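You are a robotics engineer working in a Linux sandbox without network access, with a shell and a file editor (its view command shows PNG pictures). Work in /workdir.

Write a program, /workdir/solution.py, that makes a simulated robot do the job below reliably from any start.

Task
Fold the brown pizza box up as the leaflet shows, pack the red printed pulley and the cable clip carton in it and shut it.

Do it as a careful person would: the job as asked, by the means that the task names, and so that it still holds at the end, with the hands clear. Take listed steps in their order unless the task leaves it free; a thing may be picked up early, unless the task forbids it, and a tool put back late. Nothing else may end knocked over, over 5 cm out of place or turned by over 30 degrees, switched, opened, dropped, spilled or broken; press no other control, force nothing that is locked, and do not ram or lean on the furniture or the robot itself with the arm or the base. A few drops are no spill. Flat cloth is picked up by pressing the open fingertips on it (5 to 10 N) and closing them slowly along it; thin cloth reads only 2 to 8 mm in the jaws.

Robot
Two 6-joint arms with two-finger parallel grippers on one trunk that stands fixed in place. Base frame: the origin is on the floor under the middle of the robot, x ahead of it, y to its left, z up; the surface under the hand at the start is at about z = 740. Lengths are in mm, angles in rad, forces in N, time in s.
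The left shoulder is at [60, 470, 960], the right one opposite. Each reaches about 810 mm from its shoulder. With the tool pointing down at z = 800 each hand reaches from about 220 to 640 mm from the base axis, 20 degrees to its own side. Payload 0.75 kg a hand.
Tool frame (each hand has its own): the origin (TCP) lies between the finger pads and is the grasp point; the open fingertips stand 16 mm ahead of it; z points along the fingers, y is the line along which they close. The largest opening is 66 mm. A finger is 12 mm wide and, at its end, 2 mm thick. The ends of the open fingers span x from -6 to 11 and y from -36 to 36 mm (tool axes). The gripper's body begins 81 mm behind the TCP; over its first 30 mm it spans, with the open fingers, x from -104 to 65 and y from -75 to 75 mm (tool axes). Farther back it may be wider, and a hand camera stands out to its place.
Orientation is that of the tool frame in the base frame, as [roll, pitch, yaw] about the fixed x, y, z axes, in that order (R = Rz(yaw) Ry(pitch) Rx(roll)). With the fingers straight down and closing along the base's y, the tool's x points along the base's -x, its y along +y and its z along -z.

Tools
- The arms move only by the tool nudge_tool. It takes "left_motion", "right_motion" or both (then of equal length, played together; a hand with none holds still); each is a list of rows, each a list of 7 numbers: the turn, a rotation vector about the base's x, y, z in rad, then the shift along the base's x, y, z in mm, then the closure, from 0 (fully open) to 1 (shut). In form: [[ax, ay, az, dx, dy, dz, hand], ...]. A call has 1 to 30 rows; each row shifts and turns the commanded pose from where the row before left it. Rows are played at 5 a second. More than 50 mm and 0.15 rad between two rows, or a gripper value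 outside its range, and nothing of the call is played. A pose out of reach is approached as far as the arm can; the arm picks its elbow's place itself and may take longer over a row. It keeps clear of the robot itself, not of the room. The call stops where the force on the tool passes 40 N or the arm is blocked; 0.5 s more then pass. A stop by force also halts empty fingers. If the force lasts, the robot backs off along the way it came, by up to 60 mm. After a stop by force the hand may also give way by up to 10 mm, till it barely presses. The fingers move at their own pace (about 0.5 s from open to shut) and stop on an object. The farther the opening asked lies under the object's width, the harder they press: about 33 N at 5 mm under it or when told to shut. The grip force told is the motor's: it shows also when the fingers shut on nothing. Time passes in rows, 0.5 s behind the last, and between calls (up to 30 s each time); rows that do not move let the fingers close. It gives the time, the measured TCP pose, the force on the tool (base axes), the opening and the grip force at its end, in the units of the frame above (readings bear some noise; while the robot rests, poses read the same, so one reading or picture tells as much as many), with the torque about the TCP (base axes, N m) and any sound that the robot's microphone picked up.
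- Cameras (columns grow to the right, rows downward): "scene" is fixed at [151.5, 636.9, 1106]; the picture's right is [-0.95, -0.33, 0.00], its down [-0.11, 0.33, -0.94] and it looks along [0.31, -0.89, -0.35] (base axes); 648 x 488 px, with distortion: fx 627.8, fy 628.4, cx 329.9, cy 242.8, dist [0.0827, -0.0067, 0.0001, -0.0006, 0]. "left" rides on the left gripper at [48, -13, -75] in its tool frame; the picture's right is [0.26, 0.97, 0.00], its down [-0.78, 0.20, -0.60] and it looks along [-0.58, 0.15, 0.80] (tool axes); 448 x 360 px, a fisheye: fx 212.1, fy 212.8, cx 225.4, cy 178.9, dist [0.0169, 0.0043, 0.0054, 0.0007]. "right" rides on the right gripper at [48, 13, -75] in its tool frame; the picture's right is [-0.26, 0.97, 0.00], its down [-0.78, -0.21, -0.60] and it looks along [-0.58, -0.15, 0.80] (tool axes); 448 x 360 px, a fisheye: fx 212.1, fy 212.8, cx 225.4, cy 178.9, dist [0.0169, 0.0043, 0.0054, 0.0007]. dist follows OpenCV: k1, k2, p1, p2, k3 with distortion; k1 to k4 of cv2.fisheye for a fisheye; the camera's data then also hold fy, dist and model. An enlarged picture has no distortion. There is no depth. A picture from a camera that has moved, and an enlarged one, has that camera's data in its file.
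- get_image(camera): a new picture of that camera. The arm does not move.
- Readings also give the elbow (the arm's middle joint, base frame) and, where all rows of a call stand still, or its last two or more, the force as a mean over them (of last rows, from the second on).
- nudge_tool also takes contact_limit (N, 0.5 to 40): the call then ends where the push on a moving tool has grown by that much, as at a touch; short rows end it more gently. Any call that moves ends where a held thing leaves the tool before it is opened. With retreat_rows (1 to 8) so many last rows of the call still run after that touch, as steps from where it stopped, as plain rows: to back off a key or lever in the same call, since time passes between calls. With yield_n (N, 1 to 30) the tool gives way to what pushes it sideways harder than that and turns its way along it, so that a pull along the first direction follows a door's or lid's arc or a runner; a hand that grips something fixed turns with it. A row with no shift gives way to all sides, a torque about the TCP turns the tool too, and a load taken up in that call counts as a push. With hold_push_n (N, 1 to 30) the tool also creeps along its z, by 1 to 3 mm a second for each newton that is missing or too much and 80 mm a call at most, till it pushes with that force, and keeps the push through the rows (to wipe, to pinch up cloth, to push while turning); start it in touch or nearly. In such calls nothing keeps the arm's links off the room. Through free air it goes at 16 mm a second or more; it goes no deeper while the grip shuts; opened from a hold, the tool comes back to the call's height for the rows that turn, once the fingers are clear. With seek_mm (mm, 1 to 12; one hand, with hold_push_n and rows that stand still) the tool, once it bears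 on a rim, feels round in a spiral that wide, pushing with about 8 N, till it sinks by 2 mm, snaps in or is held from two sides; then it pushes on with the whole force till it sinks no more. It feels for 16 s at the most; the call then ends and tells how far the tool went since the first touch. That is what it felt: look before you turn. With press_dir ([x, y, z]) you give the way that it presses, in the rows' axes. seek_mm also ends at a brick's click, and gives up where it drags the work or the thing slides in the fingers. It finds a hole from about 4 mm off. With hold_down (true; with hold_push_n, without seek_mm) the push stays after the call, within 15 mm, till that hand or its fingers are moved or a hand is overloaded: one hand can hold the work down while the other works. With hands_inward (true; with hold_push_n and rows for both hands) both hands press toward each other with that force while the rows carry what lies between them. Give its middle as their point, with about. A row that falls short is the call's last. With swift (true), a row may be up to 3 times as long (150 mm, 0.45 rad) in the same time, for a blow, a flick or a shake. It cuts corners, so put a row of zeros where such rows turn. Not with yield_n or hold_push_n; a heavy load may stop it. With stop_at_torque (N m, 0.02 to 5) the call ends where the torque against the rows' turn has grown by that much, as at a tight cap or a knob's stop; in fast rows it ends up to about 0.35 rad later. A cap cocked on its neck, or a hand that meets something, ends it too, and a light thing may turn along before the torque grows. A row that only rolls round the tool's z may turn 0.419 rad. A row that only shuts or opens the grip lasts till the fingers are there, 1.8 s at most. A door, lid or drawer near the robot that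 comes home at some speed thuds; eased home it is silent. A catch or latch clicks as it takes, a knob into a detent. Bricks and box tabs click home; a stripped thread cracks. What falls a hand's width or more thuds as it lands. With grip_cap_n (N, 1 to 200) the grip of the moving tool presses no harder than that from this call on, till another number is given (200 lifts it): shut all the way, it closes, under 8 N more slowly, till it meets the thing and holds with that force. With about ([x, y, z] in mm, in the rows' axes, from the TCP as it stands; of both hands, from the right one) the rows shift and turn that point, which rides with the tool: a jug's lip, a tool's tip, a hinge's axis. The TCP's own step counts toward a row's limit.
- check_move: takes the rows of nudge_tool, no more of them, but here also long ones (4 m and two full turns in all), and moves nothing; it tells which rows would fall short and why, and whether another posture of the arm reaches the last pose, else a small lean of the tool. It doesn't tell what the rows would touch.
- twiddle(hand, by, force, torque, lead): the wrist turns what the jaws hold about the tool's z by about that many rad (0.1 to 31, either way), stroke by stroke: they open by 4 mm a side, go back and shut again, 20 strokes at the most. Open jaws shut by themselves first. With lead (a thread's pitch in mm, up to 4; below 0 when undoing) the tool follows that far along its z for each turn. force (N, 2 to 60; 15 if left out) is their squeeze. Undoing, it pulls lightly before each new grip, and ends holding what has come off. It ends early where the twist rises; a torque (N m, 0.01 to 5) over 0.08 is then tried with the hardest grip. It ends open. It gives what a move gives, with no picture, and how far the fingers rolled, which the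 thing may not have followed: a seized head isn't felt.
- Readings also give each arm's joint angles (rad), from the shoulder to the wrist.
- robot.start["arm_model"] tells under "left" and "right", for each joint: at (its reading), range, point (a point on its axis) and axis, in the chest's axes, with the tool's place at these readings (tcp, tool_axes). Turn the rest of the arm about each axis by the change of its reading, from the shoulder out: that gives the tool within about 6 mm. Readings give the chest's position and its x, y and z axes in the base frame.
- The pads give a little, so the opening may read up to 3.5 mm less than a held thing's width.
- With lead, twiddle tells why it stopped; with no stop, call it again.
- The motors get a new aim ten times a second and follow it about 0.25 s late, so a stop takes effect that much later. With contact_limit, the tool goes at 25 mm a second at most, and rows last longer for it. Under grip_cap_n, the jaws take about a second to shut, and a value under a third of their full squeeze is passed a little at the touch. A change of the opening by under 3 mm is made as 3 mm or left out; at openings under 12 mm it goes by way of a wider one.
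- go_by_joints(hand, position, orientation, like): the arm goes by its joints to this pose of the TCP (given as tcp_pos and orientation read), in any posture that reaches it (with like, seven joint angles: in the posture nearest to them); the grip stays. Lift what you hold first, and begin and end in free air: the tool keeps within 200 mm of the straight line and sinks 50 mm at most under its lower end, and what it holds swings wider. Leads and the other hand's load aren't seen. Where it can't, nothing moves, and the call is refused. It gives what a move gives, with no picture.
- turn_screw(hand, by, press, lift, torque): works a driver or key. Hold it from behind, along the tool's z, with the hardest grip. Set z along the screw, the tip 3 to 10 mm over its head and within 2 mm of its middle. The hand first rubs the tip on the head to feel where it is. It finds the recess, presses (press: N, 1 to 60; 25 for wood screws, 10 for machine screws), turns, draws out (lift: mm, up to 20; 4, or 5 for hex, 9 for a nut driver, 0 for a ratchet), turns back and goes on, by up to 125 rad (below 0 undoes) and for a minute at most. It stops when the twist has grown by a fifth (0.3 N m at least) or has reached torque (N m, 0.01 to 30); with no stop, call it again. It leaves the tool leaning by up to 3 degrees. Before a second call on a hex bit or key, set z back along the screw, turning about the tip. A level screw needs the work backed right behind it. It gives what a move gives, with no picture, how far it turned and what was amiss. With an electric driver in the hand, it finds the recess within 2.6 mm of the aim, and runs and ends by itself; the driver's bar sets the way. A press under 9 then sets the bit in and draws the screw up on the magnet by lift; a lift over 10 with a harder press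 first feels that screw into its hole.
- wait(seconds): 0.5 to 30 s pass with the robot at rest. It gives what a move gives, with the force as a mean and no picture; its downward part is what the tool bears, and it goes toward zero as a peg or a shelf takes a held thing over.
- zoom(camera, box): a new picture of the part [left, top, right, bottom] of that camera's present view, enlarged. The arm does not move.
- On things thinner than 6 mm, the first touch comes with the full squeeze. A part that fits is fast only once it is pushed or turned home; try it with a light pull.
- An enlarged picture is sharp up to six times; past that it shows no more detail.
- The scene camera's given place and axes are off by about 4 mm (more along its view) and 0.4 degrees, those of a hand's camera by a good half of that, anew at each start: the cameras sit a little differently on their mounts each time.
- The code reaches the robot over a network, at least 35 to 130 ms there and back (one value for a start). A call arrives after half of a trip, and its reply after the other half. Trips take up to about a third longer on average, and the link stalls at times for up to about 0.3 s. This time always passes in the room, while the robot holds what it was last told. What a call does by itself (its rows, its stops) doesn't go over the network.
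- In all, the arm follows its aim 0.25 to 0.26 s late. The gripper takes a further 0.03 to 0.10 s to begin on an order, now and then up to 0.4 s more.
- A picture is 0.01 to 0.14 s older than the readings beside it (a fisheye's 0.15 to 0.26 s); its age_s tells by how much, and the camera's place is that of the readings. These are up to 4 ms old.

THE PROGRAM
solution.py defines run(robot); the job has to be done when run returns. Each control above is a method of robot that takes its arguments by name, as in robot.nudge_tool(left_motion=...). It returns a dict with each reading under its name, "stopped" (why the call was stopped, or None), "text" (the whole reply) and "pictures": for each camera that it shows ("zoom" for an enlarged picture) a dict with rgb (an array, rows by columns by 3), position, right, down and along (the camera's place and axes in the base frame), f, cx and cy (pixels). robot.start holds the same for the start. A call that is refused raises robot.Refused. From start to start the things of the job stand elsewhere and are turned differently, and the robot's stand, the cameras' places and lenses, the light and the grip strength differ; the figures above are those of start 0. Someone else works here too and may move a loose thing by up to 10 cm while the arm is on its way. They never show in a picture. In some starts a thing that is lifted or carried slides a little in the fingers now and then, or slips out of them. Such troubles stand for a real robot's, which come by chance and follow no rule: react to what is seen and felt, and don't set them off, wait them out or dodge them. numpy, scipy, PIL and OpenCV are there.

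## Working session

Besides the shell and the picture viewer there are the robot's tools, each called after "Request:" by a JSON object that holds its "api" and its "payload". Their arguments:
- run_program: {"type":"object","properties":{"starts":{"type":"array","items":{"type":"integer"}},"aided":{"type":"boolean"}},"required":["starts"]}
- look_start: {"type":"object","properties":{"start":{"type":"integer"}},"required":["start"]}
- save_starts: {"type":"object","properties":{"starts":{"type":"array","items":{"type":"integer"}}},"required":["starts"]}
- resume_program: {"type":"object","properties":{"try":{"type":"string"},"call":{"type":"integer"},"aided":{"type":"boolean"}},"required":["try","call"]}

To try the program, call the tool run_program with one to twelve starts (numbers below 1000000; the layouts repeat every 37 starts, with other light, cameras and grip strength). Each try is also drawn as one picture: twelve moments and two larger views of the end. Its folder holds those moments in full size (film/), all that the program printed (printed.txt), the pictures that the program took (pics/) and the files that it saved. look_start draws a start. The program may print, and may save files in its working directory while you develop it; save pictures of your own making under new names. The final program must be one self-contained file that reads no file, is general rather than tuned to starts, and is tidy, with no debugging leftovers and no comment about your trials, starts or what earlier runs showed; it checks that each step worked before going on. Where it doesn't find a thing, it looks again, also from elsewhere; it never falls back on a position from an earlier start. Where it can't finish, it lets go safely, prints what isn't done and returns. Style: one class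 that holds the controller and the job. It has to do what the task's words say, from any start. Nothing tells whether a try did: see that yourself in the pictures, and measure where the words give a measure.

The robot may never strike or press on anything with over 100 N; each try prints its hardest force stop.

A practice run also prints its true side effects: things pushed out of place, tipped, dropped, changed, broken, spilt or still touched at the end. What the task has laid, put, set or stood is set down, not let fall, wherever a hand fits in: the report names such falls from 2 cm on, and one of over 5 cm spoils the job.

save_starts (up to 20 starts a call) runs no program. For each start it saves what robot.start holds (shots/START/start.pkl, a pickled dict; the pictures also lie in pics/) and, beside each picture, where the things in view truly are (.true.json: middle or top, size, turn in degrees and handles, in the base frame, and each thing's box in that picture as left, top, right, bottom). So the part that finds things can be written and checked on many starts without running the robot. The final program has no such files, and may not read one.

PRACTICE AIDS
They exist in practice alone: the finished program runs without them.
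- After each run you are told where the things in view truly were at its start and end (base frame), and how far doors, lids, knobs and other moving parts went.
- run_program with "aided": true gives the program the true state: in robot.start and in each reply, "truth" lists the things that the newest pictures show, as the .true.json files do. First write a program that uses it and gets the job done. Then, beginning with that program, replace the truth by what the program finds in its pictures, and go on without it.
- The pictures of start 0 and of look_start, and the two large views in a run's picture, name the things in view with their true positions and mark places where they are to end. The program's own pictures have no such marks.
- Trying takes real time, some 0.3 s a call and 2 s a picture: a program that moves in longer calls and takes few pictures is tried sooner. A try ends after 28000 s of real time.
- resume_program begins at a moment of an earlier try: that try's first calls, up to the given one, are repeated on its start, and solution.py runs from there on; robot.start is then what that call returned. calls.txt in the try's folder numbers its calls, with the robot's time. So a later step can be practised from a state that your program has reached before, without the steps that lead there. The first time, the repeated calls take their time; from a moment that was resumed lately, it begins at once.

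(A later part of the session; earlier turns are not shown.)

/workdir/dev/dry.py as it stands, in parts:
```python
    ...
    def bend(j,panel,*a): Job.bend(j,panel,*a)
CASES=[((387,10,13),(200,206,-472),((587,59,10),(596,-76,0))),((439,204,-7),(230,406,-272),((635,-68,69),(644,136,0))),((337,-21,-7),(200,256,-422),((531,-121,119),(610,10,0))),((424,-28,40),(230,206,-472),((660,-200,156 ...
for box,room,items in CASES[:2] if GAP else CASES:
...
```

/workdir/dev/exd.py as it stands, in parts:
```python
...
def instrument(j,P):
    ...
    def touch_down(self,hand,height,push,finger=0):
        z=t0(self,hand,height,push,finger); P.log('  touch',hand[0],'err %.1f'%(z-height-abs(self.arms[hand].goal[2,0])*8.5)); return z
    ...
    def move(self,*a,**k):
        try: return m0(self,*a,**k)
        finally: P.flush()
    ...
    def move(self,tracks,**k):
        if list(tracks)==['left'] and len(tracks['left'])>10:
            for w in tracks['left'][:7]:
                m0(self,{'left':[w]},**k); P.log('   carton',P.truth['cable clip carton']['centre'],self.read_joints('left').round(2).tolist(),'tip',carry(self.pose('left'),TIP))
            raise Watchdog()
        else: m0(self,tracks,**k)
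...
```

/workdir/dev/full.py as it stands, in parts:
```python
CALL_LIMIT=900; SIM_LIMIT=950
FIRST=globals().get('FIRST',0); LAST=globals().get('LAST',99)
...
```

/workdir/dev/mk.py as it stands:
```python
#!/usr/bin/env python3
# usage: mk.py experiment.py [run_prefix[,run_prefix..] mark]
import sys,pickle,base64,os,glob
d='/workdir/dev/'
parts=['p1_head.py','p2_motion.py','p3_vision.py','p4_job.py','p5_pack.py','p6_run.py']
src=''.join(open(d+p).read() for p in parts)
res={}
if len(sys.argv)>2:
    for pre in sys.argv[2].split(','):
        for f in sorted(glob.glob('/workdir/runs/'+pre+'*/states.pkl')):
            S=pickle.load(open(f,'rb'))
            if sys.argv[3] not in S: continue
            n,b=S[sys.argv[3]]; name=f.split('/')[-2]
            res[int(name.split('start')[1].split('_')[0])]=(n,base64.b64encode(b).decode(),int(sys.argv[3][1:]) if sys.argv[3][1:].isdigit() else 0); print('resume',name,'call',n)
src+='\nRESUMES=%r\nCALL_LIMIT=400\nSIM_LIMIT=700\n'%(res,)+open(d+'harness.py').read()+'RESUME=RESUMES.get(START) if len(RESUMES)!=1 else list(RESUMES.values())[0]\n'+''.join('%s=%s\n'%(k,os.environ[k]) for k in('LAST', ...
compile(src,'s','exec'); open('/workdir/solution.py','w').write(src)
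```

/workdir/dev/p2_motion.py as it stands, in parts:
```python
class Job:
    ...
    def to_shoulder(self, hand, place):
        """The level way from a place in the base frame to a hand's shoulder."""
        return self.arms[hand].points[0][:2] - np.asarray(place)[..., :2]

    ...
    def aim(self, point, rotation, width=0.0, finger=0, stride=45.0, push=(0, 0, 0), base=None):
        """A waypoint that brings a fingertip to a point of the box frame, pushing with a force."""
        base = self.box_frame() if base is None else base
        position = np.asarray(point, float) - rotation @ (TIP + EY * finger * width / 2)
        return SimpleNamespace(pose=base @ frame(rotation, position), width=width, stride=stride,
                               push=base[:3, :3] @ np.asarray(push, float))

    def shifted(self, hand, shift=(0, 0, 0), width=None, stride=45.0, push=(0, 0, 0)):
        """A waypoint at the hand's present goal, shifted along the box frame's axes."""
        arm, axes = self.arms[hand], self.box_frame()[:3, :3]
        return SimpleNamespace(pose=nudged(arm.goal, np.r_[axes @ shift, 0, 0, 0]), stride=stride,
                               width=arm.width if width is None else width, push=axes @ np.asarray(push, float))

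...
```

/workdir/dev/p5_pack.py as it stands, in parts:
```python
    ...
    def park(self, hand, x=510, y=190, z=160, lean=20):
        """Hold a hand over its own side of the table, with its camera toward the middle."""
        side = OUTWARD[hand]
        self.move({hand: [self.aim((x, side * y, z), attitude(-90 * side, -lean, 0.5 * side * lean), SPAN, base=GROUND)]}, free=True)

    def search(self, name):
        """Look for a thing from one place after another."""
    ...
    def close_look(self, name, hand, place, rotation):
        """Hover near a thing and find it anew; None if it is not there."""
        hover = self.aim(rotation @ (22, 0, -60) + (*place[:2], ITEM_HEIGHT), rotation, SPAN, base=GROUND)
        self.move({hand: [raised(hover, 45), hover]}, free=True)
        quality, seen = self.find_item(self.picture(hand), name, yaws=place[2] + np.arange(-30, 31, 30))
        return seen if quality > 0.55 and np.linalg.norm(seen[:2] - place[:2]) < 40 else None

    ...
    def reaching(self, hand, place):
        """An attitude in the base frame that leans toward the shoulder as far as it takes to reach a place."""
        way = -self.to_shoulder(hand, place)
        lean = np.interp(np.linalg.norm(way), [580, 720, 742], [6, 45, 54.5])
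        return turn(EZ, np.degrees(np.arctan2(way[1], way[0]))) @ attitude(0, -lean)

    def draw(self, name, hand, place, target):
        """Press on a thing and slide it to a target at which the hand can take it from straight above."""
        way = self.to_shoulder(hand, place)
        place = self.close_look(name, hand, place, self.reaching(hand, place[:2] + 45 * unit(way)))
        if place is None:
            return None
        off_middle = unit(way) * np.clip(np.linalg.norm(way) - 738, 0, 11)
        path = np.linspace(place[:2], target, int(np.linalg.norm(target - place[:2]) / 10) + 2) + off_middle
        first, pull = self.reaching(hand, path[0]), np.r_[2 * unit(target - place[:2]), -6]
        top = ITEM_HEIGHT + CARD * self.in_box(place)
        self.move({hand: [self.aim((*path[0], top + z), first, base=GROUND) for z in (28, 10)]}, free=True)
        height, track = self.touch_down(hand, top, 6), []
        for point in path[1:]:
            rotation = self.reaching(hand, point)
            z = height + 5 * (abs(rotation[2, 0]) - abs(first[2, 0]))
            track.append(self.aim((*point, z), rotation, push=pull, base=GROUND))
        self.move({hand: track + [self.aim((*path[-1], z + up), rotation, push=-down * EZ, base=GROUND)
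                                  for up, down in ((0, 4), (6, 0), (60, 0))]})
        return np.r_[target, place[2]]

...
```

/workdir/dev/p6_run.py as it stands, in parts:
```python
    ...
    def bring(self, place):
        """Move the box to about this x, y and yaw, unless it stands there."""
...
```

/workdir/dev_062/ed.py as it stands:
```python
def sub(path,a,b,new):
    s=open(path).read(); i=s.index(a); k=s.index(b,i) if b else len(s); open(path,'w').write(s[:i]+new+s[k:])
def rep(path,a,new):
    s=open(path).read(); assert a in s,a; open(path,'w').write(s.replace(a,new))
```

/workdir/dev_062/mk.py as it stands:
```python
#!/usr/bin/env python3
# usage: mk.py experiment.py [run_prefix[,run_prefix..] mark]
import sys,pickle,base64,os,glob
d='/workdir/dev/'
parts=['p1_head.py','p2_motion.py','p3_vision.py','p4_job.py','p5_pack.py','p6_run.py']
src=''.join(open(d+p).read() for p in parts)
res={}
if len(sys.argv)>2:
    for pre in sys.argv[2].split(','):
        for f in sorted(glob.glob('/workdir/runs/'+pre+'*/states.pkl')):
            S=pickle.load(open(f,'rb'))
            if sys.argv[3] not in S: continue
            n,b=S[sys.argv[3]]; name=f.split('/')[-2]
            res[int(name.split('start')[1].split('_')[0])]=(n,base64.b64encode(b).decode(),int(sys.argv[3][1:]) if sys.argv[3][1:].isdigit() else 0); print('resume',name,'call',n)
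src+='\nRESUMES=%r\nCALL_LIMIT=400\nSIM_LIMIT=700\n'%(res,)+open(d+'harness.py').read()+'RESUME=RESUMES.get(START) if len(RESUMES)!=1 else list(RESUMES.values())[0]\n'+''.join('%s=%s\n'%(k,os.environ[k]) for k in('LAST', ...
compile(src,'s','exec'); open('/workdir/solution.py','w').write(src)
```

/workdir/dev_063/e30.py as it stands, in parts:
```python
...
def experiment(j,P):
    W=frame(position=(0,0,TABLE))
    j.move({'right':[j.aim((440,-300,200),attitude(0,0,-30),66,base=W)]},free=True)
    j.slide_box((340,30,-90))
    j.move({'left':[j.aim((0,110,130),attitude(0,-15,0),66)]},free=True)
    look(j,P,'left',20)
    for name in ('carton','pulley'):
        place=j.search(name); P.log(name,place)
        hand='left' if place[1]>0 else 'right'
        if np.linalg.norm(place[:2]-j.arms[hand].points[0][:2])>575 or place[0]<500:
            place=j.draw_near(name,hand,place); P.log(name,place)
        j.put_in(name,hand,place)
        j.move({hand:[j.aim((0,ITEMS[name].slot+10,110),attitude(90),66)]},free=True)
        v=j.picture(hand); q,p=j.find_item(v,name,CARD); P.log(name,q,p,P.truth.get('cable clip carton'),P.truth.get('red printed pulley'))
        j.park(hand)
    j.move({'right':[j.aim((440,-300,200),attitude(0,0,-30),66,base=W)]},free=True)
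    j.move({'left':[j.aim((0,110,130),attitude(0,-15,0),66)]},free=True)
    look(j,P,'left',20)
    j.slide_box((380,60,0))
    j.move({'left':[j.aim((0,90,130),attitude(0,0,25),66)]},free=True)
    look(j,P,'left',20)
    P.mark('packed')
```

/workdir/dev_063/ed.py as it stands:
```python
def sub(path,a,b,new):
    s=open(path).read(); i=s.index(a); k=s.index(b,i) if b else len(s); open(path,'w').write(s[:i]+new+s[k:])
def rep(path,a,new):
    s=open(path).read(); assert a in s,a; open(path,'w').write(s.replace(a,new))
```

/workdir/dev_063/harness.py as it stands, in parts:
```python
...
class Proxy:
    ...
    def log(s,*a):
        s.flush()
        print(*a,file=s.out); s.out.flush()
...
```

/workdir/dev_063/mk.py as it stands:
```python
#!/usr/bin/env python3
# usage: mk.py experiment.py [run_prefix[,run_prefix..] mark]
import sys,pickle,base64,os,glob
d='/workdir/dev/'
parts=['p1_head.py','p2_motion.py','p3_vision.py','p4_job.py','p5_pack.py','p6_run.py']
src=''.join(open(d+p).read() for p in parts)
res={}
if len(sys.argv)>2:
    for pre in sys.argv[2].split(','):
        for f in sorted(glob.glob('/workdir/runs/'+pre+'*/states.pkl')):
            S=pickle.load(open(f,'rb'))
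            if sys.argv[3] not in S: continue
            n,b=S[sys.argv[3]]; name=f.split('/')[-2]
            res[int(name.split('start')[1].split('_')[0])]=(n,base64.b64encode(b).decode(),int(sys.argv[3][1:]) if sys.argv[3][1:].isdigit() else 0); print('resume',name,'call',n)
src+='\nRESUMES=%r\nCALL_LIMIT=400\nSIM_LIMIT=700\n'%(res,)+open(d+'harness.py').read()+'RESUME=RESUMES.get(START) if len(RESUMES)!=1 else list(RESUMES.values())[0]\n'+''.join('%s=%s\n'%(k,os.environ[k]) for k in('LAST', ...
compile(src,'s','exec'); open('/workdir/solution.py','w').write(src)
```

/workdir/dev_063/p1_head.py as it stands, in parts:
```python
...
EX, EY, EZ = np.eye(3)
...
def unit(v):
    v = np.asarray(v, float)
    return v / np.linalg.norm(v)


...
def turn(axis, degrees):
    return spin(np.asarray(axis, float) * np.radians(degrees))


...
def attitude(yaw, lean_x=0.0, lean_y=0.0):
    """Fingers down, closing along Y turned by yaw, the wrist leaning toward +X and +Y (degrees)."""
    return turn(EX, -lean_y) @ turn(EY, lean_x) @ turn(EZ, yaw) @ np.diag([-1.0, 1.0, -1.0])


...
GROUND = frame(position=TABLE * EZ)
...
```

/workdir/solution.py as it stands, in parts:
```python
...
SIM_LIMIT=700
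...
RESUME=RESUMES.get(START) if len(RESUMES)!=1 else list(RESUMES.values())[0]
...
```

Request:
{"api": "resume_program", "payload": {"try": "063_start44", "call": 307, "aided": true}}

```text
start 44: the program ran to its end; ended at 1246 s after 472 calls; force stops 0; side effects: none; picture: runs/067_start44/film.png
truly, at the start (base frame, mm): brown pizza box middle [439.0, 204.0, 741.0], turned 173.0 degrees; red printed pulley middle [644.0, 136.0, 748.0], turned -147.0 degrees; brown pizza box inside top [438.0, 202.0, 743.0], turned 173.0 degrees; cable clip carton middle [635.0, -68.0, 748.0], turned 69.0 degrees; brown pizza box lid flap middle [398.0, -112.0, 741.0], turned to 0.0 degrees (shut 90.0, open 0.0); brown pizza box right lid wing middle [315.0, -2.0, 741.0], turned to 0.0 degrees (shut 90.0, open 0.0); brown pizza box lid middle [411.0, -11.0, 741.0], turned to 0.0 degrees (shut 90.0, open 0.0); brown pizza box right side middle [333.0, 218.0, 741.0], turned to 0.0 degrees (shut 90.0, open 0.0); brown pizza box front wall middle [453.0, 314.0, 741.0], turned to -0.0 degrees (shut 90.0, open 0.0); brown pizza box right front ear middle [348.0, 329.0, 741.0], turned to -0.0 degrees (shut 90.0, open 0.0); brown pizza box left lid wing middle [506.0, -27.0, 741.0], turned to 0.0 degrees (shut 90.0, open 0.0); brown pizza box wall top middle [456.0, 342.0, 741.0], turned to -0.0 degrees (shut 90.0, open 0.0); brown pizza box right back ear middle [319.0, 108.0, 741.0], turned to 0.0 degrees (shut 90.0, open 0.0); brown pizza box back wall middle [424.0, 94.0, 741.0], turned to -0.0 degrees (shut 90.0, open 0.0); brown pizza box inner wall middle [460.0, 369.0, 741.0], turned to 0.0 degrees (shut 90.0, open 0.0); brown pizza box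 left side middle [544.0, 190.0, 741.0], turned to 0.0 degrees (shut 90.0, open 0.0)
truly, at the end (base frame, mm): brown pizza box middle [347.0, 2.0, 741.0], turned 91.0 degrees; red printed pulley middle [644.0, 136.0, 748.0], turned -147.0 degrees; brown pizza box inside top [345.0, 2.0, 743.0], turned 91.0 degrees; cable clip carton middle [656.0, 12.0, 748.0], turned 69.0 degrees; brown pizza box wall top middle [430.0, 4.0, 791.0], turned to 81.5 degrees (shut 90.0, open 0.0); brown pizza box front wall middle [434.0, 4.0, 766.0], turned to 89.5 degrees (shut 90.0, open 0.0); brown pizza box inner wall middle [426.0, 4.0, 767.0], turned to 97.5 degrees (shut 90.0, open 0.0); brown pizza box right side middle [345.0, 84.0, 766.0], turned to 88.8 degrees (shut 90.0, open 0.0); brown pizza box left side middle [348.0, -80.0, 766.0], turned to 88.8 degrees (shut 90.0, open 0.0); white carrying handle middle [325.0, -345.0, 790.0], turned 0.0 degrees; brown pizza box right back ear middle [263.0, 55.0, 767.0], turned to 91.2 degrees (shut 90.0, open 0.0); leaflet middle [812.0, 142.0, 873.0], turned -91.0 degrees; teal caddy middle [495.0, -391.0, 757.0], turned -90.0 degrees; brown pizza box right lid wing middle [191.0, 73.0, 855.0], turned to 99.6 degrees (shut 90.0, open 0.0); brown pizza box left back ear middle [266.0, -54.0, 767.0], turned to 92.6 degrees (shut 90.0, open 0.0); brown pizza box back wall middle [242.0, 0.0, 758.0], turned to 40.9 degrees (shut 90.0, open 0.0)
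truly, parts that move: brown pizza box lid flap turns from 90 (shut) to 0 (open) degrees: 0 at the start, 0 to 57.7 on the way, 57.7 at the end; brown pizza box right lid wing turns from 90 (shut) to 0 (open) degrees: 0 at the start, 0 to 99.6 on the way, 99.6 at the end; brown pizza box lid turns from 90 (shut) to 0 (open) degrees: 0 at the start, 0 to 16.3 on the way, 15.5 at the end; brown pizza box right side turns from 90 (shut) to 0 (open) degrees: 0 at the start, 0 to 88.8 on the way, 88.8 at the end; brown pizza box front wall turns from 90 (shut) to 0 (open) degrees: -0 at the start, -0 to 89.6 on the way, 89.5 at the end; brown pizza box right front ear turns from 90 (shut) to 0 (open) degrees: -0 at the start, -0 to 89.6 on the way, 89.6 at the end; brown pizza box left lid wing turns from 90 (shut) to 0 (open) degrees: 0 at the start, 0 to 99.4 on the way, 99.4 at the end; brown pizza box wall top turns from 90 (shut) to 0 (open) degrees: -0 at the start, -0 to 82.2 on the way, 81.5 at the end
pack carton: the carton can't be taken
pack carton: the carton can't be taken
pack carton: the carton can't be taken
pack carton: the carton can't be taken
EXC Trouble("the carton can't be taken")
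```

```bash
cd /workdir/dev; ./mk.py exd.py 063_start44 s11
```

```text
resume 063_start44 call 307
```

Request:
{"api": "resume_program", "payload": {"try": "063_start44", "call": 307, "aided": true}}

```text
start 44: the program ran to its end; ended at 568 s after 40 calls; force stops 0; side effects: none; picture: runs/068_start44/film.png
truly, at the start (base frame, mm): brown pizza box middle [439.0, 204.0, 741.0], turned 173.0 degrees; red printed pulley middle [644.0, 136.0, 748.0], turned -147.0 degrees; brown pizza box inside top [438.0, 202.0, 743.0], turned 173.0 degrees; cable clip carton middle [635.0, -68.0, 748.0], turned 69.0 degrees; brown pizza box lid flap middle [398.0, -112.0, 741.0], turned to 0.0 degrees (shut 90.0, open 0.0); brown pizza box right lid wing middle [315.0, -2.0, 741.0], turned to 0.0 degrees (shut 90.0, open 0.0); brown pizza box lid middle [411.0, -11.0, 741.0], turned to 0.0 degrees (shut 90.0, open 0.0); brown pizza box right side middle [333.0, 218.0, 741.0], turned to 0.0 degrees (shut 90.0, open 0.0); brown pizza box front wall middle [453.0, 314.0, 741.0], turned to -0.0 degrees (shut 90.0, open 0.0); brown pizza box right front ear middle [348.0, 329.0, 741.0], turned to -0.0 degrees (shut 90.0, open 0.0); brown pizza box left lid wing middle [506.0, -27.0, 741.0], turned to 0.0 degrees (shut 90.0, open 0.0); brown pizza box wall top middle [456.0, 342.0, 741.0], turned to -0.0 degrees (shut 90.0, open 0.0); brown pizza box right back ear middle [319.0, 108.0, 741.0], turned to 0.0 degrees (shut 90.0, open 0.0); brown pizza box back wall middle [424.0, 94.0, 741.0], turned to -0.0 degrees (shut 90.0, open 0.0); brown pizza box inner wall middle [460.0, 369.0, 741.0], turned to 0.0 degrees (shut 90.0, open 0.0);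 brown pizza box left side middle [544.0, 190.0, 741.0], turned to 0.0 degrees (shut 90.0, open 0.0)
truly, at the end (base frame, mm): brown pizza box middle [346.0, 2.0, 741.0], turned 91.0 degrees; red printed pulley middle [644.0, 136.0, 748.0], turned -147.0 degrees; brown pizza box inside top [344.0, 2.0, 743.0], turned 91.0 degrees; cable clip carton middle [655.0, 13.0, 748.0], turned 70.0 degrees; brown pizza box front wall middle [433.0, 4.0, 766.0], turned to 89.5 degrees (shut 90.0, open 0.0); brown pizza box wall top middle [429.0, 4.0, 791.0], turned to 81.3 degrees (shut 90.0, open 0.0); brown pizza box inner wall middle [426.0, 4.0, 767.0], turned to 97.8 degrees (shut 90.0, open 0.0); leaflet middle [812.0, 142.0, 873.0], turned -91.0 degrees; brown pizza box left side middle [348.0, -80.0, 766.0], turned to 88.8 degrees (shut 90.0, open 0.0); brown pizza box right side middle [344.0, 84.0, 766.0], turned to 88.8 degrees (shut 90.0, open 0.0); white carrying handle middle [325.0, -345.0, 790.0], turned 0.0 degrees; teal caddy middle [495.0, -391.0, 757.0], turned -90.0 degrees; brown pizza box left back ear middle [265.0, -55.0, 767.0], turned to 92.6 degrees (shut 90.0, open 0.0); brown pizza box right back ear middle [262.0, 54.0, 767.0], turned to 91.2 degrees (shut 90.0, open 0.0); brown pizza box left lid wing middle [193.0, -76.0, 855.0], turned to 99.4 degrees (shut 90.0, open 0.0); brown pizza box back wall middle [241.0, -1.0, 758.0], turned to 40.9 degrees (shut 90.0, open 0.0)
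truly, parts that move: brown pizza box lid flap turns from 90 (shut) to 0 (open) degrees: 0 at the start, 0 to 57.7 on the way, 57.7 at the end; brown pizza box right lid wing turns from 90 (shut) to 0 (open) degrees: 0 at the start, 0 to 99.6 on the way, 99.6 at the end; brown pizza box lid turns from 90 (shut) to 0 (open) degrees: 0 at the start, 0 to 16.3 on the way, 15.5 at the end; brown pizza box right side turns from 90 (shut) to 0 (open) degrees: 0 at the start, 0 to 88.8 on the way, 88.8 at the end; brown pizza box front wall turns from 90 (shut) to 0 (open) degrees: -0 at the start, -0 to 89.6 on the way, 89.5 at the end; brown pizza box right front ear turns from 90 (shut) to 0 (open) degrees: -0 at the start, -0 to 89.6 on the way, 89.6 at the end; brown pizza box left lid wing turns from 90 (shut) to 0 (open) degrees: 0 at the start, 0 to 99.4 on the way, 99.4 at the end; brown pizza box wall top turns from 90 (shut) to 0 (open) degrees: -0 at the start, -0 to 81.8 on the way, 81.3 at the end
EXC Watchdog()
```

```bash
cd /workdir; grep -E "^#33[6-9]|^#34|carton \[|touch" runs/068_start44/log.txt | sed 's/box\[.*//' | cut -c1-220 | head -24; ls runs/068_start44/film
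```

```text
#336 558s L tip[ -7.5 305.3  30. ] lag[ 1.3 -1.9  2.9] F[-4.2 -7.2  3.2] w0 
#337 559s L tip[ -7.6 307.   24.2] lag[ 1.2 -0.2 -0.7] F[-1.1 -1.2  5.8] w0 
#338 560s L tip[ -7.5 308.   24.1] lag[1.3 0.7 1.2] F[-4.2 -5.6  7.1] w0 
#339 561s L tip[ -7.1 308.4  24.1] lag[1.7 1.1 3. ] F[-3.3 -6.3  9.2] w0 
#340 562s L tip[ -5.5 307.7  24.1] lag[ 1.6 -0.7  0. ] F[0.7 1.4 4.5] w0 
  touch l err 0.1
#341 563s L tip[-14.7 301.4  23.8] lag[ 0.7  1.3 -0.1] F[2.1 4.5 6.1] w0 
   carton [655.0, 13.0, 748.0] [0.65, 1.15, 0.87, 0.05, 0.2, -0.09] tip [643.2  24.2 763.8]
#342 564s L tip[-22.8 294.   21.8] lag[-0.8  1.  -1.9] F[3.3 3.5 4.8] w0 
   carton [655.0, 13.0, 748.0] [0.65, 1.13, 0.87, 0.01, 0.29, -0.05] tip [635.6  32.1 761.8]
#343 565s L tip[-33.1 281.1   6.9] lag[ -4.1  -4.5 -16.3] F[ 6.   8.3 -1.8] w0 
   carton [655.0, 13.0, 748.0] [0.65, 1.12, 0.9, 0.01, 0.35, -0.05] tip [622.4  42.1 746.9]
#344 566s L tip[-39.2 275.    6.5] lag[ -3.7  -3.5 -16.5] F[ 6.3  8.3 -1.5] w0 
   carton [655.0, 13.0, 748.0] [0.65, 1.1, 0.92, 0.01, 0.4, -0.05] tip [616.2  48.1 746.5]
#345 566s L tip[-45.7 268.6   6.4] lag[ -3.6  -2.7 -16.5] F[ 7.6  6.8 -0.8] w0 
   carton [655.0, 13.0, 748.0] [0.65, 1.08, 0.93, -0.0, 0.45, -0.04] tip [609.7  54.4 746.4]
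#346 567s L tip[-52.9 261.4   6.1] lag[ -4.3  -2.9 -16.6] F[ 5.1  6.  -2.1] w0 
   carton [655.0, 13.0, 748.0] [0.65, 1.06, 0.95, 0.0, 0.5, -0.04] tip [602.3  61.5 746.1]
#347 568s L tip[-60.6 254.1   5.9] lag[ -5.4  -3.  -16.6] F[ 4.2  5.1 -1.3] w0 
   carton [655.0, 13.0, 748.0] [0.65, 1.05, 0.96, 0.0, 0.55, -0.04] tip [594.8  69.  745.9]
00_521s.png
01_521s.png
02_521s.png
03_549s.png
04_549s.png
05_549s.png
06_549s.png
07_549s.png
08_549s.png
09_568s.png
10_568s.png
11_568s.png
```

```bash
cd /workdir/dev; cat > t29.py <<'E'
import glob,re,sys,numpy as np
R=[]
for run in sorted(sum((glob.glob('/workdir/runs/%s_start*'%a) for a in sys.argv[1:]),[])):
    L=open(run+'/log.txt').read().split('\n'); last=None
    for i,l in enumerate(L):
        m=re.search(r'item (\w+) ([\d.]+) .*\(\[([-\d.]+), ([-\d.]+), ([\d.]+)\]',l)
        if m:
            p=np.array([float(m[3]),float(m[4])])
            if last and last[2]: R.append((np.hypot(last[1][0]-60,470-abs(last[1][1])),run[-11:],m[1],last[1],p))
            last=[m[1],p,False]
        if 'touch' in l and last and '== step 13' not in '\n'.join(L[:i]): last[2]=True
for r in sorted(R,key=lambda r:r[0]): print('%.0f lean %.0f'%(r[0],np.degrees(np.arcsin(np.clip((r[0]-560)/216,.1,.75)))),*r[1:])
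E
python3 t29.py 062 063 | tail -22
```

```text
624 lean 17 062_start11 carton [575. 118.] [520. 145.]
624 lean 17 063_start11 carton [575. 118.] [514. 143.]
638 lean 21 062_start13 pulley [570.  86.] [513. 143.]
652 lean 25 062_start10 pulley [548.  37.] [510. 134.]
655 lean 26 063_start41 pulley [605. 107.] [514. 139.]
657 lean 27 063_start37 carton [602. -98.] [ 517. -141.]
665 lean 29 063_start38 pulley [596. -76.] [ 522. -146.]
668 lean 30 063_start38 carton [587.  59.] [518. 146.]
672 lean 31 063_start43 carton [ 628. -110.] [ 506. -138.]
676 lean 33 062_start18 carton [ 669. -176.] [ 522. -173.]
684 lean 35 062_start14 pulley [580. -26.] [ 512. -135.]
690 lean 37 063_start17 carton [653. 117.] [519. 146.]
690 lean 37 063_start37 pulley [580.  16.] [515. 147.]
693 lean 38 063_start39 pulley [619. -61.] [ 514. -131.]
694 lean 38 062_start12 pulley [637.  84.] [522. 141.]
694 lean 38 063_start12 pulley [637.  84.] [518. 149.]
695 lean 39 063_start41 carton [595. -26.] [ 512. -153.]
696 lean 39 063_start17 pulley [581.  -8.] [ 519. -143.]
699 lean 40 062_start11 pulley [586.  10.] [584.   5.]
699 lean 40 063_start11 pulley [586.  10.] [505. 138.]
701 lean 41 062_start11 pulley [584.   5.] [504. 142.]
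701 lean 41 063_start43 pulley [646.  85.] [514. 149.]
```

```bash
cd /workdir/dev; python3 - <<'E'
s=open('/workdir/dev/full.py').read().split('def experiment')[0]
s+='''
CALL_LIMIT=120
def experiment(j,P):
    instrument(j,P)
    j.bring((340,0,-90)); h='left'
    place=j.search('pulley'); j.close_look('pulley',h,place,j.reaching(h,place[:2]+45*unit(j.to_shoulder(h,place))))
    T=lambda:np.array(P.truth['red printed pulley']['centre'][:2])
    place=j.close_look('pulley',h,place,j.reaching(h,place[:2]+45*unit(j.to_shoulder(h,place))))
    off=place[:2]-T(); sign=1
    for flip,lean in ((0,33),(0,38),(0,42),(0,46),(90,40),(180,38),(180,45)):
        p=T()+off; way=-unit(j.to_shoulder(h,p)); side=np.array([-way[1],way[0]])*sign; sign=-sign
        R=turn(EZ,np.degrees(np.arctan2(way[1],way[0])))@attitude(flip-(1 if flip==180 else 0)*10,-lean)
        try:
            j.move({h:[j.aim((*p,z),R,base=GROUND) for z in(70,45,27)]},free=True)
            z=j.touch_down(h,17,6); a=T()
            j.move({h:[j.aim((*(p-side*s),z),R,push=np.r_[-2*side,-6],base=GROUND) for s in(4,8,12,12)]})
            P.log('== flip',flip,'lean',lean,'z',round(z,1),'moved',(T()-a)@-side)
            j.move({h:[j.shifted(h),j.shifted(h,(0,0,50))]})
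        except Trouble as t: P.log('== flip',flip,lean,t)
'''
open('/workdir/dev/exd.py','w').write(s)
E
./mk.py exd.py 063_start44 s11
```

```text
resume 063_start44 call 307
```

Request:
{"api": "resume_program", "payload": {"try": "063_start44", "call": 307, "aided": true}}

```text
start 44: the program ran to its end; ended at 550 s after 22 calls; force stops 0; side effects: none; picture: runs/069_start44/film.png
truly, at the start (base frame, mm): brown pizza box middle [439.0, 204.0, 741.0], turned 173.0 degrees; red printed pulley middle [644.0, 136.0, 748.0], turned -147.0 degrees; brown pizza box inside top [438.0, 202.0, 743.0], turned 173.0 degrees; cable clip carton middle [635.0, -68.0, 748.0], turned 69.0 degrees; brown pizza box lid flap middle [398.0, -112.0, 741.0], turned to 0.0 degrees (shut 90.0, open 0.0); brown pizza box right lid wing middle [315.0, -2.0, 741.0], turned to 0.0 degrees (shut 90.0, open 0.0); brown pizza box lid middle [411.0, -11.0, 741.0], turned to 0.0 degrees (shut 90.0, open 0.0); brown pizza box right side middle [333.0, 218.0, 741.0], turned to 0.0 degrees (shut 90.0, open 0.0); brown pizza box front wall middle [453.0, 314.0, 741.0], turned to -0.0 degrees (shut 90.0, open 0.0); brown pizza box right front ear middle [348.0, 329.0, 741.0], turned to -0.0 degrees (shut 90.0, open 0.0); brown pizza box left lid wing middle [506.0, -27.0, 741.0], turned to 0.0 degrees (shut 90.0, open 0.0); brown pizza box wall top middle [456.0, 342.0, 741.0], turned to -0.0 degrees (shut 90.0, open 0.0); brown pizza box right back ear middle [319.0, 108.0, 741.0], turned to 0.0 degrees (shut 90.0, open 0.0); brown pizza box back wall middle [424.0, 94.0, 741.0], turned to -0.0 degrees (shut 90.0, open 0.0); brown pizza box inner wall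 middle [460.0, 369.0, 741.0], turned to 0.0 degrees (shut 90.0, open 0.0); brown pizza box left side middle [544.0, 190.0, 741.0], turned to 0.0 degrees (shut 90.0, open 0.0)
truly, at the end (base frame, mm): brown pizza box middle [346.0, 1.0, 741.0], turned 91.0 degrees; red printed pulley middle [666.0, 216.0, 748.0], turned -144.0 degrees; brown pizza box inside top [344.0, 1.0, 743.0], turned 91.0 degrees; cable clip carton middle [635.0, -68.0, 748.0], turned 69.0 degrees; leaflet middle [812.0, 142.0, 873.0], turned -91.0 degrees; brown pizza box wall top middle [429.0, 2.0, 791.0], turned to 81.5 degrees (shut 90.0, open 0.0); brown pizza box front wall middle [433.0, 2.0, 766.0], turned to 89.5 degrees (shut 90.0, open 0.0); brown pizza box inner wall middle [425.0, 2.0, 767.0], turned to 97.6 degrees (shut 90.0, open 0.0); brown pizza box left side middle [347.0, -81.0, 766.0], turned to 88.8 degrees (shut 90.0, open 0.0); white carrying handle middle [325.0, -345.0, 790.0], turned 0.0 degrees; brown pizza box right side middle [345.0, 83.0, 766.0], turned to 88.8 degrees (shut 90.0, open 0.0); teal caddy middle [495.0, -391.0, 757.0], turned -90.0 degrees; brown pizza box left back ear middle [265.0, -54.0, 767.0], turned to 92.6 degrees (shut 90.0, open 0.0); brown pizza box left lid wing middle [192.0, -75.0, 855.0], turned to 99.4 degrees (shut 90.0, open 0.0); brown pizza box back wall middle [241.0, 0.0, 758.0], turned to 41.3 degrees (shut 90.0, open 0.0); brown pizza box right back ear middle [262.0, 55.0, 767.0], turned to 91.2 degrees (shut 90.0, open 0.0)
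truly, parts that move: brown pizza box lid flap turns from 90 (shut) to 0 (open) degrees: 0 at the start, 0 to 57.7 on the way, 57.7 at the end; brown pizza box right lid wing turns from 90 (shut) to 0 (open) degrees: 0 at the start, 0 to 99.6 on the way, 99.6 at the end; brown pizza box lid turns from 90 (shut) to 0 (open) degrees: 0 at the start, 0 to 16.3 on the way, 15.5 at the end; brown pizza box right side turns from 90 (shut) to 0 (open) degrees: 0 at the start, 0 to 88.8 on the way, 88.8 at the end; brown pizza box front wall turns from 90 (shut) to 0 (open) degrees: -0 at the start, -0 to 89.6 on the way, 89.5 at the end; brown pizza box right front ear turns from 90 (shut) to 0 (open) degrees: -0 at the start, -0 to 89.6 on the way, 89.6 at the end; brown pizza box left lid wing turns from 90 (shut) to 0 (open) degrees: 0 at the start, 0 to 99.4 on the way, 99.4 at the end; brown pizza box wall top turns from 90 (shut) to 0 (open) degrees: -0 at the start, -0 to 82.2 on the way, 81.5 at the end
EXC TypeError("'NoneType' object is not subscriptable")
```

```bash
cd /workdir; grep -E "^==|item|Error" runs/069_start44/log.txt | cut -c1-220 | head -24
```

```text
  item pulley 0.84 [641.7 135.5   0. ] ([644.0, 136.0, 748.0], -147.0, 0)
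  item pulley 0.66 [647.1 143.    0. ] ([644.0, 136.0, 748.0], -147.0, 0)
  item pulley 0.86 [665.1 219.2   0. ] ([666.0, 216.0, 748.0], -144.0, 0)
  item pulley 0.84 [664.6 218.8   0. ] ([666.0, 216.0, 748.0], -144.0, 0)
TypeError: 'NoneType' object is not subscriptable
!! TROUBLE EXC TypeError("'NoneType' object is not subscriptable")
```

```bash
cd /workdir/dev; python3 - <<'E'
from ed import *
rep('exd.py',"    T=lambda","    place=j.search('pulley')\n    T=lambda")
rep('exd.py',"((0,33),(0,38),(0,42),(0,46),(90,40),(180,38),(180,45))","((0,33),(0,38),(0,41),(0,44),(90,38),(180,38),(180,44))")
E
./mk.py exd.py 063_start44 s11
```

```text
resume 063_start44 call 307
```

Request:
{"api": "resume_program", "payload": {"try": "063_start44", "call": 307, "aided": true}}

```text
start 44: the program ran to its end; ended at 606 s after 65 calls; force stops 0; side effects: none; picture: runs/070_start44/film.png
truly, at the start (base frame, mm): brown pizza box middle [439.0, 204.0, 741.0], turned 173.0 degrees; red printed pulley middle [644.0, 136.0, 748.0], turned -147.0 degrees; brown pizza box inside top [438.0, 202.0, 743.0], turned 173.0 degrees; cable clip carton middle [635.0, -68.0, 748.0], turned 69.0 degrees; brown pizza box lid flap middle [398.0, -112.0, 741.0], turned to 0.0 degrees (shut 90.0, open 0.0); brown pizza box right lid wing middle [315.0, -2.0, 741.0], turned to 0.0 degrees (shut 90.0, open 0.0); brown pizza box lid middle [411.0, -11.0, 741.0], turned to 0.0 degrees (shut 90.0, open 0.0); brown pizza box right side middle [333.0, 218.0, 741.0], turned to 0.0 degrees (shut 90.0, open 0.0); brown pizza box front wall middle [453.0, 314.0, 741.0], turned to -0.0 degrees (shut 90.0, open 0.0); brown pizza box right front ear middle [348.0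, 329.0, 741.0], turned to -0.0 degrees (shut 90.0, open 0.0); brown pizza box left lid wing middle [506.0, -27.0, 741.0], turned to 0.0 degrees (shut 90.0, open 0.0); brown pizza box wall top middle [456.0, 342.0, 741.0], turned to -0.0 degrees (shut 90.0, open 0.0); brown pizza box right back ear middle [319.0, 108.0, 741.0], turned to 0.0 degrees (shut 90.0, open 0.0); brown pizza box back wall middle [424.0, 94.0, 741.0], turned to -0.0 degrees (shut 90.0, open 0.0); brown pizza box inner wall middle [460.0, 369.0, 741.0], turned to 0.0 degrees (shut 90.0, open 0.0); brown pizza box left side middle [544.0, 190.0, 741.0], turned to 0.0 degrees (shut 90.0, open 0.0)
truly, at the end (base frame, mm): brown pizza box middle [347.0, 2.0, 741.0], turned 91.0 degrees; red printed pulley middle [663.0, 224.0, 748.0], turned -144.0 degrees; brown pizza box inside top [345.0, 2.0, 743.0], turned 91.0 degrees; cable clip carton middle [635.0, -68.0, 748.0], turned 69.0 degrees; leaflet middle [812.0, 142.0, 873.0], turned -91.0 degrees; brown pizza box wall top middle [430.0, 4.0, 791.0], turned to 81.6 degrees (shut 90.0, open 0.0); brown pizza box left side middle [348.0, -80.0, 766.0], turned to 88.8 degrees (shut 90.0, open 0.0); brown pizza box front wall middle [433.0, 4.0, 766.0], turned to 89.5 degrees (shut 90.0, open 0.0); brown pizza box inner wall middle [426.0, 4.0, 767.0], turned to 97.5 degrees (shut 90.0, open 0.0); white carrying handle middle [325.0, -345.0, 790.0], turned 0.0 degrees; teal caddy middle [495.0, -391.0, 757.0], turned -90.0 degrees; red scrap tray middle [505.0, 495.0, 754.0], turned -90.0 degrees; brown pizza box left back ear middle [266.0, -54.0, 767.0], turned to 92.6 degrees (shut 90.0, open 0.0); brown pizza box left lid wing middle [194.0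, -75.0, 855.0], turned to 99.4 degrees (shut 90.0, open 0.0); brown pizza box right side middle [345.0, 84.0, 766.0], turned to 88.8 degrees (shut 90.0, open 0.0); brown pizza box back wall middle [241.0, 0.0, 758.0], turned to 41.1 degrees (shut 90.0, open 0.0)
truly, parts that move: brown pizza box lid flap turns from 90 (shut) to 0 (open) degrees: 0 at the start, 0 to 57.7 on the way, 57.7 at the end; brown pizza box right lid wing turns from 90 (shut) to 0 (open) degrees: 0 at the start, 0 to 99.6 on the way, 99.6 at the end; brown pizza box lid turns from 90 (shut) to 0 (open) degrees: 0 at the start, 0 to 16.3 on the way, 15.6 at the end; brown pizza box right side turns from 90 (shut) to 0 (open) degrees: 0 at the start, 0 to 88.8 on the way, 88.8 at the end; brown pizza box front wall turns from 90 (shut) to 0 (open) degrees: -0 at the start, -0 to 89.6 on the way, 89.5 at the end; brown pizza box right front ear turns from 90 (shut) to 0 (open) degrees: -0 at the start, -0 to 89.6 on the way, 89.6 at the end; brown pizza box left lid wing turns from 90 (shut) to 0 (open) degrees: 0 at the start, 0 to 99.4 on the way, 99.4 at the end; brown pizza box wall top turns from 90 (shut) to 0 (open) degrees: -0 at the start, -0 to 82.2 on the way, 81.6 at the end
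```

```bash
cd /workdir; grep -E "^==|item|Error" runs/070_start44/log.txt | cut -c1-220 | head -24
```

```text
  item pulley 0.83 [640.6 136.7   0. ] ([644.0, 136.0, 748.0], -147.0, 0)
  item pulley 0.67 [646.2 142.3   0. ] ([644.0, 136.0, 748.0], -147.0, 0)
  item pulley 0.85 [663.7 219.6   0. ] ([666.0, 216.0, 748.0], -144.0, 0)
  item pulley 0.87 [664.6 217.3   0. ] ([666.0, 216.0, 748.0], -144.0, 0)
  item pulley 0.62 [669.4 225.5   0. ] ([666.0, 216.0, 748.0], -144.0, 0)
  item pulley 0.93 [662.  219.4   0. ] ([666.0, 216.0, 748.0], -144.0, 0)
== flip 0 lean 33 z 22.0 moved 7.385591777828784
== flip 0 lean 38 z 22.3 moved 21.53105255360645
== flip 0 lean 41 z 22.4 moved 14.297912693294945
== flip 0 lean 44 z 22.7 moved 13.529338853107843
== flip 90 lean 38 z 19.6 moved 17.26651718819458
== flip 180 lean 38 z 23.1 moved 13.520942695576144
== flip 180 44 the left hand can't reach [646. 233. 776.]
```

```bash
cd /workdir/dev; python3 - <<'E'
from ed import *
sub('exd.py',"    place=j.search('pulley')\n    T=","    off=","""    j.park('left'); h='right'; place=j.search('carton')
    T=lambda:np.array(P.truth['cable clip carton']['centre'][:2])
    place=j.close_look('carton',h,place,j.reaching(h,place[:2]+45*unit(j.to_shoulder(h,place))))
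""")
rep('exd.py',"side=np.array([-way[1],way[0]])*sign; sign=-sign","side=way*sign; sign=-sign")
rep('exd.py',"sign=1\n","sign=-1\n")
rep('exd.py',"((0,33),(0,38),(0,41),(0,44),(90,38),(180,38),(180,44))","((0,44),(0,50),(0,47),(0,50),(90,47),(45,49),(-45,48),(180,45))")
rep('exd.py',"zip","zip") if 0 else None
rep('exd.py',"for z in(70,45,27)","for z in(45,27)")
rep('exd.py',"(0,0,50)","(0,0,25)")
E
./mk.py exd.py 063_start44 s11
```

```text
resume 063_start44 call 307
```

Request:
{"api": "resume_program", "payload": {"try": "063_start44", "call": 307, "aided": true}}

```text
start 44: the program ran to its end; ended at 613 s after 72 calls; force stops 0; side effects: none; picture: runs/071_start44/film.png
truly, at the start (base frame, mm): brown pizza box middle [439.0, 204.0, 741.0], turned 173.0 degrees; red printed pulley middle [644.0, 136.0, 748.0], turned -147.0 degrees; brown pizza box inside top [438.0, 202.0, 743.0], turned 173.0 degrees; cable clip carton middle [635.0, -68.0, 748.0], turned 69.0 degrees; brown pizza box lid flap middle [398.0, -112.0, 741.0], turned to 0.0 degrees (shut 90.0, open 0.0); brown pizza box right lid wing middle [315.0, -2.0, 741.0], turned to 0.0 degrees (shut 90.0, open 0.0); brown pizza box lid middle [411.0, -11.0, 741.0], turned to 0.0 degrees (shut 90.0, open 0.0); brown pizza box right side middle [333.0, 218.0, 741.0], turned to 0.0 degrees (shut 90.0, open 0.0); brown pizza box front wall middle [453.0, 314.0, 741.0], turned to -0.0 degrees (shut 90.0, open 0.0); brown pizza box right front ear middle [348.0, 329.0, 741.0], turned to -0.0 degrees (shut 90.0, open 0.0); brown pizza box left lid wing middle [506.0, -27.0, 741.0], turned to 0.0 degrees (shut 90.0, open 0.0); brown pizza box wall top middle [456.0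, 342.0, 741.0], turned to -0.0 degrees (shut 90.0, open 0.0); brown pizza box right back ear middle [319.0, 108.0, 741.0], turned to 0.0 degrees (shut 90.0, open 0.0); brown pizza box back wall middle [424.0, 94.0, 741.0], turned to -0.0 degrees (shut 90.0, open 0.0); brown pizza box inner wall middle [460.0, 369.0, 741.0], turned to 0.0 degrees (shut 90.0, open 0.0); brown pizza box left side middle [544.0, 190.0, 741.0], turned to 0.0 degrees (shut 90.0, open 0.0)
truly, at the end (base frame, mm): brown pizza box middle [347.0, 1.0, 741.0], turned 91.0 degrees; red printed pulley middle [666.0, 216.0, 748.0], turned -144.0 degrees; brown pizza box inside top [346.0, 1.0, 743.0], turned 91.0 degrees; cable clip carton middle [649.0, -63.0, 748.0], turned 68.0 degrees; brown pizza box front wall middle [434.0, 3.0, 766.0], turned to 89.5 degrees (shut 90.0, open 0.0); brown pizza box wall top middle [431.0, 3.0, 791.0], turned to 81.2 degrees (shut 90.0, open 0.0); brown pizza box inner wall middle [427.0, 3.0, 767.0], turned to 97.8 degrees (shut 90.0, open 0.0); brown pizza box right side middle [346.0, 83.0, 766.0], turned to 88.8 degrees (shut 90.0, open 0.0); leaflet middle [812.0, 142.0, 873.0], turned -91.0 degrees; brown pizza box left side middle [349.0, -81.0, 766.0], turned to 88.8 degrees (shut 90.0, open 0.0); brown pizza box right back ear middle [264.0, 54.0, 767.0], turned to 91.2 degrees (shut 90.0, open 0.0); brown pizza box right lid wing middle [192.0, 72.0, 855.0], turned to 99.6 degrees (shut 90.0, open 0.0); red scrap tray middle [505.0, 495.0, 754.0], turned -90.0 degrees; brown pizza box back wall middle [242.0, -1.0, 758.0], turned to 41.4 degrees (shut 90.0, open 0.0); brown pizza box lid middle [180.0, -3.0, 842.0], turned to 15.6 degrees (shut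 90.0, open 0.0); teal caddy middle [495.0, -391.0, 757.0], turned -90.0 degrees
truly, parts that move: brown pizza box lid flap turns from 90 (shut) to 0 (open) degrees: 0 at the start, 0 to 57.7 on the way, 57.7 at the end; brown pizza box right lid wing turns from 90 (shut) to 0 (open) degrees: 0 at the start, 0 to 99.6 on the way, 99.6 at the end; brown pizza box lid turns from 90 (shut) to 0 (open) degrees: 0 at the start, 0 to 16.3 on the way, 15.6 at the end; brown pizza box right side turns from 90 (shut) to 0 (open) degrees: 0 at the start, 0 to 88.8 on the way, 88.8 at the end; brown pizza box front wall turns from 90 (shut) to 0 (open) degrees: -0 at the start, -0 to 89.7 on the way, 89.5 at the end; brown pizza box right front ear turns from 90 (shut) to 0 (open) degrees: -0 at the start, -0 to 89.6 on the way, 89.6 at the end; brown pizza box left lid wing turns from 90 (shut) to 0 (open) degrees: 0 at the start, 0 to 99.4 on the way, 99.4 at the end; brown pizza box wall top turns from 90 (shut) to 0 (open) degrees: -0 at the start, -0 to 81.7 on the way, 81.2 at the end
```

```bash
cd /workdir; grep -E "^==|item|Error" runs/071_start44/log.txt | cut -c1-220 | tail -10
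```

```text
  item carton 0.86 [634.2 -65.  157.5] ([635.0, -68.0, 748.0], 69.0, 0)
  item carton 0.85 [631.6 -67.4 157.5] ([635.0, -68.0, 748.0], 69.0, 0)
== flip 0 lean 44 z 22.3 moved 11.296416598475561
== flip 0 lean 50 z 22.2 moved 0.0
== flip 0 lean 47 z 22.1 moved 0.0
== flip 0 lean 50 z 22.2 moved 0.0
== flip 90 lean 47 z 19.3 moved 0.820474792725559
== flip 45 lean 49 z 21.9 moved 0.0
== flip -45 lean 48 z 21.9 moved 0.0
== flip 180 45 the right hand can't reach [635. -69. 794.]
```

```bash
cd /workdir/dev; python3 - <<'E'
from ed import *
P='p5_pack.py'
rep(P,'''np.clip(np.linalg.norm(way) - 738, 0, 11)''','''np.clip(np.linalg.norm(way) - 720, 0, 12)''')
rep(P,'[580, 720, 742], [6, 45, 54.5]','[580, 722], [6, 42.5]')
rep('dry.py','((661,10,10),(660,-2,0))','((640,10,10),(632,-2,0))')
rep('full.py','CALL_LIMIT=900; SIM_LIMIT=950','CALL_LIMIT=250 if RESUME else 750; SIM_LIMIT=1100')
E
python3 dry.py | tail -4;  DROP=1 ./mk.py full.py 063_start42 s11
```

```text
(387, 10, 13) calls 327 time 526
    pack/draw left limit 0.01 [ 0.67  1.21  0.7  -0.    0.52  0.  ]
    pack/draw right limit 0.02 [ 0.69  1.2   0.72 -0.    0.51  0.  ]
(387, 10, 13) calls 327 time 518
resume 063_start42 call 300
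```

Request:
{"api": "resume_program", "payload": {"try": "063_start42", "call": 300, "aided": true}}

```text
start 42: the program ran to its end; ended at 665 s after 153 calls; force stops 0; side effects: order clips was dropped, not set down; cable clip carton was let fall 7 cm into its place; picture: runs/072_start42/film.png
truly, at the start (base frame, mm): brown pizza box middle [385.0, 95.0, 741.0], turned 174.0 degrees; red printed pulley middle [557.0, 130.0, 748.0], turned -78.0 degrees; brown pizza box inside top [385.0, 93.0, 743.0], turned 174.0 degrees; cable clip carton middle [542.0, -111.0, 748.0], turned 17.0 degrees; bed cleaner bottle middle [300.0, -640.0, 789.0], turned -90.0 degrees; purple bed glue middle [237.0, -685.0, 787.0], turned -90.0 degrees; red oil bottle middle [237.0, -750.0, 784.0], turned -90.0 degrees; orange dusting brush middle [237.0, -815.0, 782.0], turned -90.0 degrees; teal caddy middle [445.0, -541.0, 757.0], turned -90.0 degrees; white carrying handle middle [275.0, -495.0, 790.0], turned 0.0 degrees; brown pizza box front wall middle [397.0, 205.0, 741.0], turned to -0.0 degrees (shut 90.0, open 0.0); brown pizza box wall top middle [400.0, 233.0, 741.0], turned to -0.0 degrees (shut 90.0, open 0.0); brown pizza box right front ear middle [292.0, 218.0, 741.0], turned to -0.0 degrees (shut 90.0, open 0.0); brown pizza box inner wall middle [403.0, 260.0, 741.0], turned to 0.0 degrees (shut 90.0, open 0.0); grey handle holder middle [275.0, -495.0, 750.0], turned -90.0 degrees; brown pizza box right side middle [280.0, 106.0, 741.0], turned to 0.0 degrees (shut 90.0, open 0.0)
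truly, at the end (base frame, mm): brown pizza box middle [336.0, 10.0, 741.0], turned 90.0 degrees; red printed pulley middle [557.0, 130.0, 748.0], turned -78.0 degrees; brown pizza box inside top [334.0, 10.0, 743.0], turned 90.0 degrees; cable clip carton middle [296.0, -42.0, 751.0], turned -3.0 degrees; red scrap tray middle [455.0, 345.0, 754.0], turned -90.0 degrees; black thumb nut middle [440.0, 488.0, 804.0], turned -90.0 degrees; big white gear middle [440.0, 550.0, 808.0], turned -90.0 degrees; green bearing cover middle [440.0, 550.0, 791.0], turned -90.0 degrees; leaflet middle [712.0, -70.0, 873.0], turned -88.0 degrees; leaflet middle [733.0, 550.0, 873.0], turned -90.0 degrees; brown pizza box right side middle [336.0, 92.0, 766.0], turned to 89.8 degrees (shut 90.0, open 0.0); teal caddy middle [445.0, -541.0, 757.0], turned -90.0 degrees; brown pizza box wall top middle [419.0, 10.0, 791.0], turned to 81.7 degrees (shut 90.0, open 0.0); brown pizza box left side middle [335.0, -72.0, 766.0], turned to 88.8 degrees (shut 90.0, open 0.0); white carrying handle middle [275.0, -495.0, 790.0], turned 0.0 degrees; brown pizza box front wall middle [423.0, 10.0, 766.0], turned to 89.5 degrees (shut 90.0, open 0.0)
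truly, parts that move: brown pizza box front wall turns from 90 (shut) to 0 (open) degrees: -0 at the start, -0 to 90.5 on the way, 89.5 at the end; brown pizza box wall top turns from 90 (shut) to 0 (open) degrees: -0 at the start, -0 to 96.9 on the way, 81.7 at the end; brown pizza box right front ear turns from 90 (shut) to 0 (open) degrees: -0 at the start, -10.3 to 135 on the way, 89.6 at the end; brown pizza box inner wall turns from 90 (shut) to 0 (open) degrees: 0 at the start, 0 to 100.3 on the way, 97.3 at the end; brown pizza box right side turns from 90 (shut) to 0 (open) degrees: 0 at the start, 0 to 139.5 on the way, 89.8 at the end; brown pizza box lid turns from 90 (shut) to 0 (open) degrees: 0 at the start, -1.1 to 33.2 on the way, 14.4 at the end; brown pizza box lid flap turns from 90 (shut) to 0 (open) degrees: 0 at the start, 0 to 121.6 on the way, 55.6 at the end; brown pizza box left lid wing turns from 90 (shut) to 0 (open) degrees: 0 at the start, 0 to 172 on the way, 102.1 at the end
pack carton: dropped on purpose
pack carton: the carton is nowhere to be seen
pack carton: the carton is nowhere to be seen
pack carton: the carton is nowhere to be seen
EXC Trouble('the carton is nowhere to be seen')
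```

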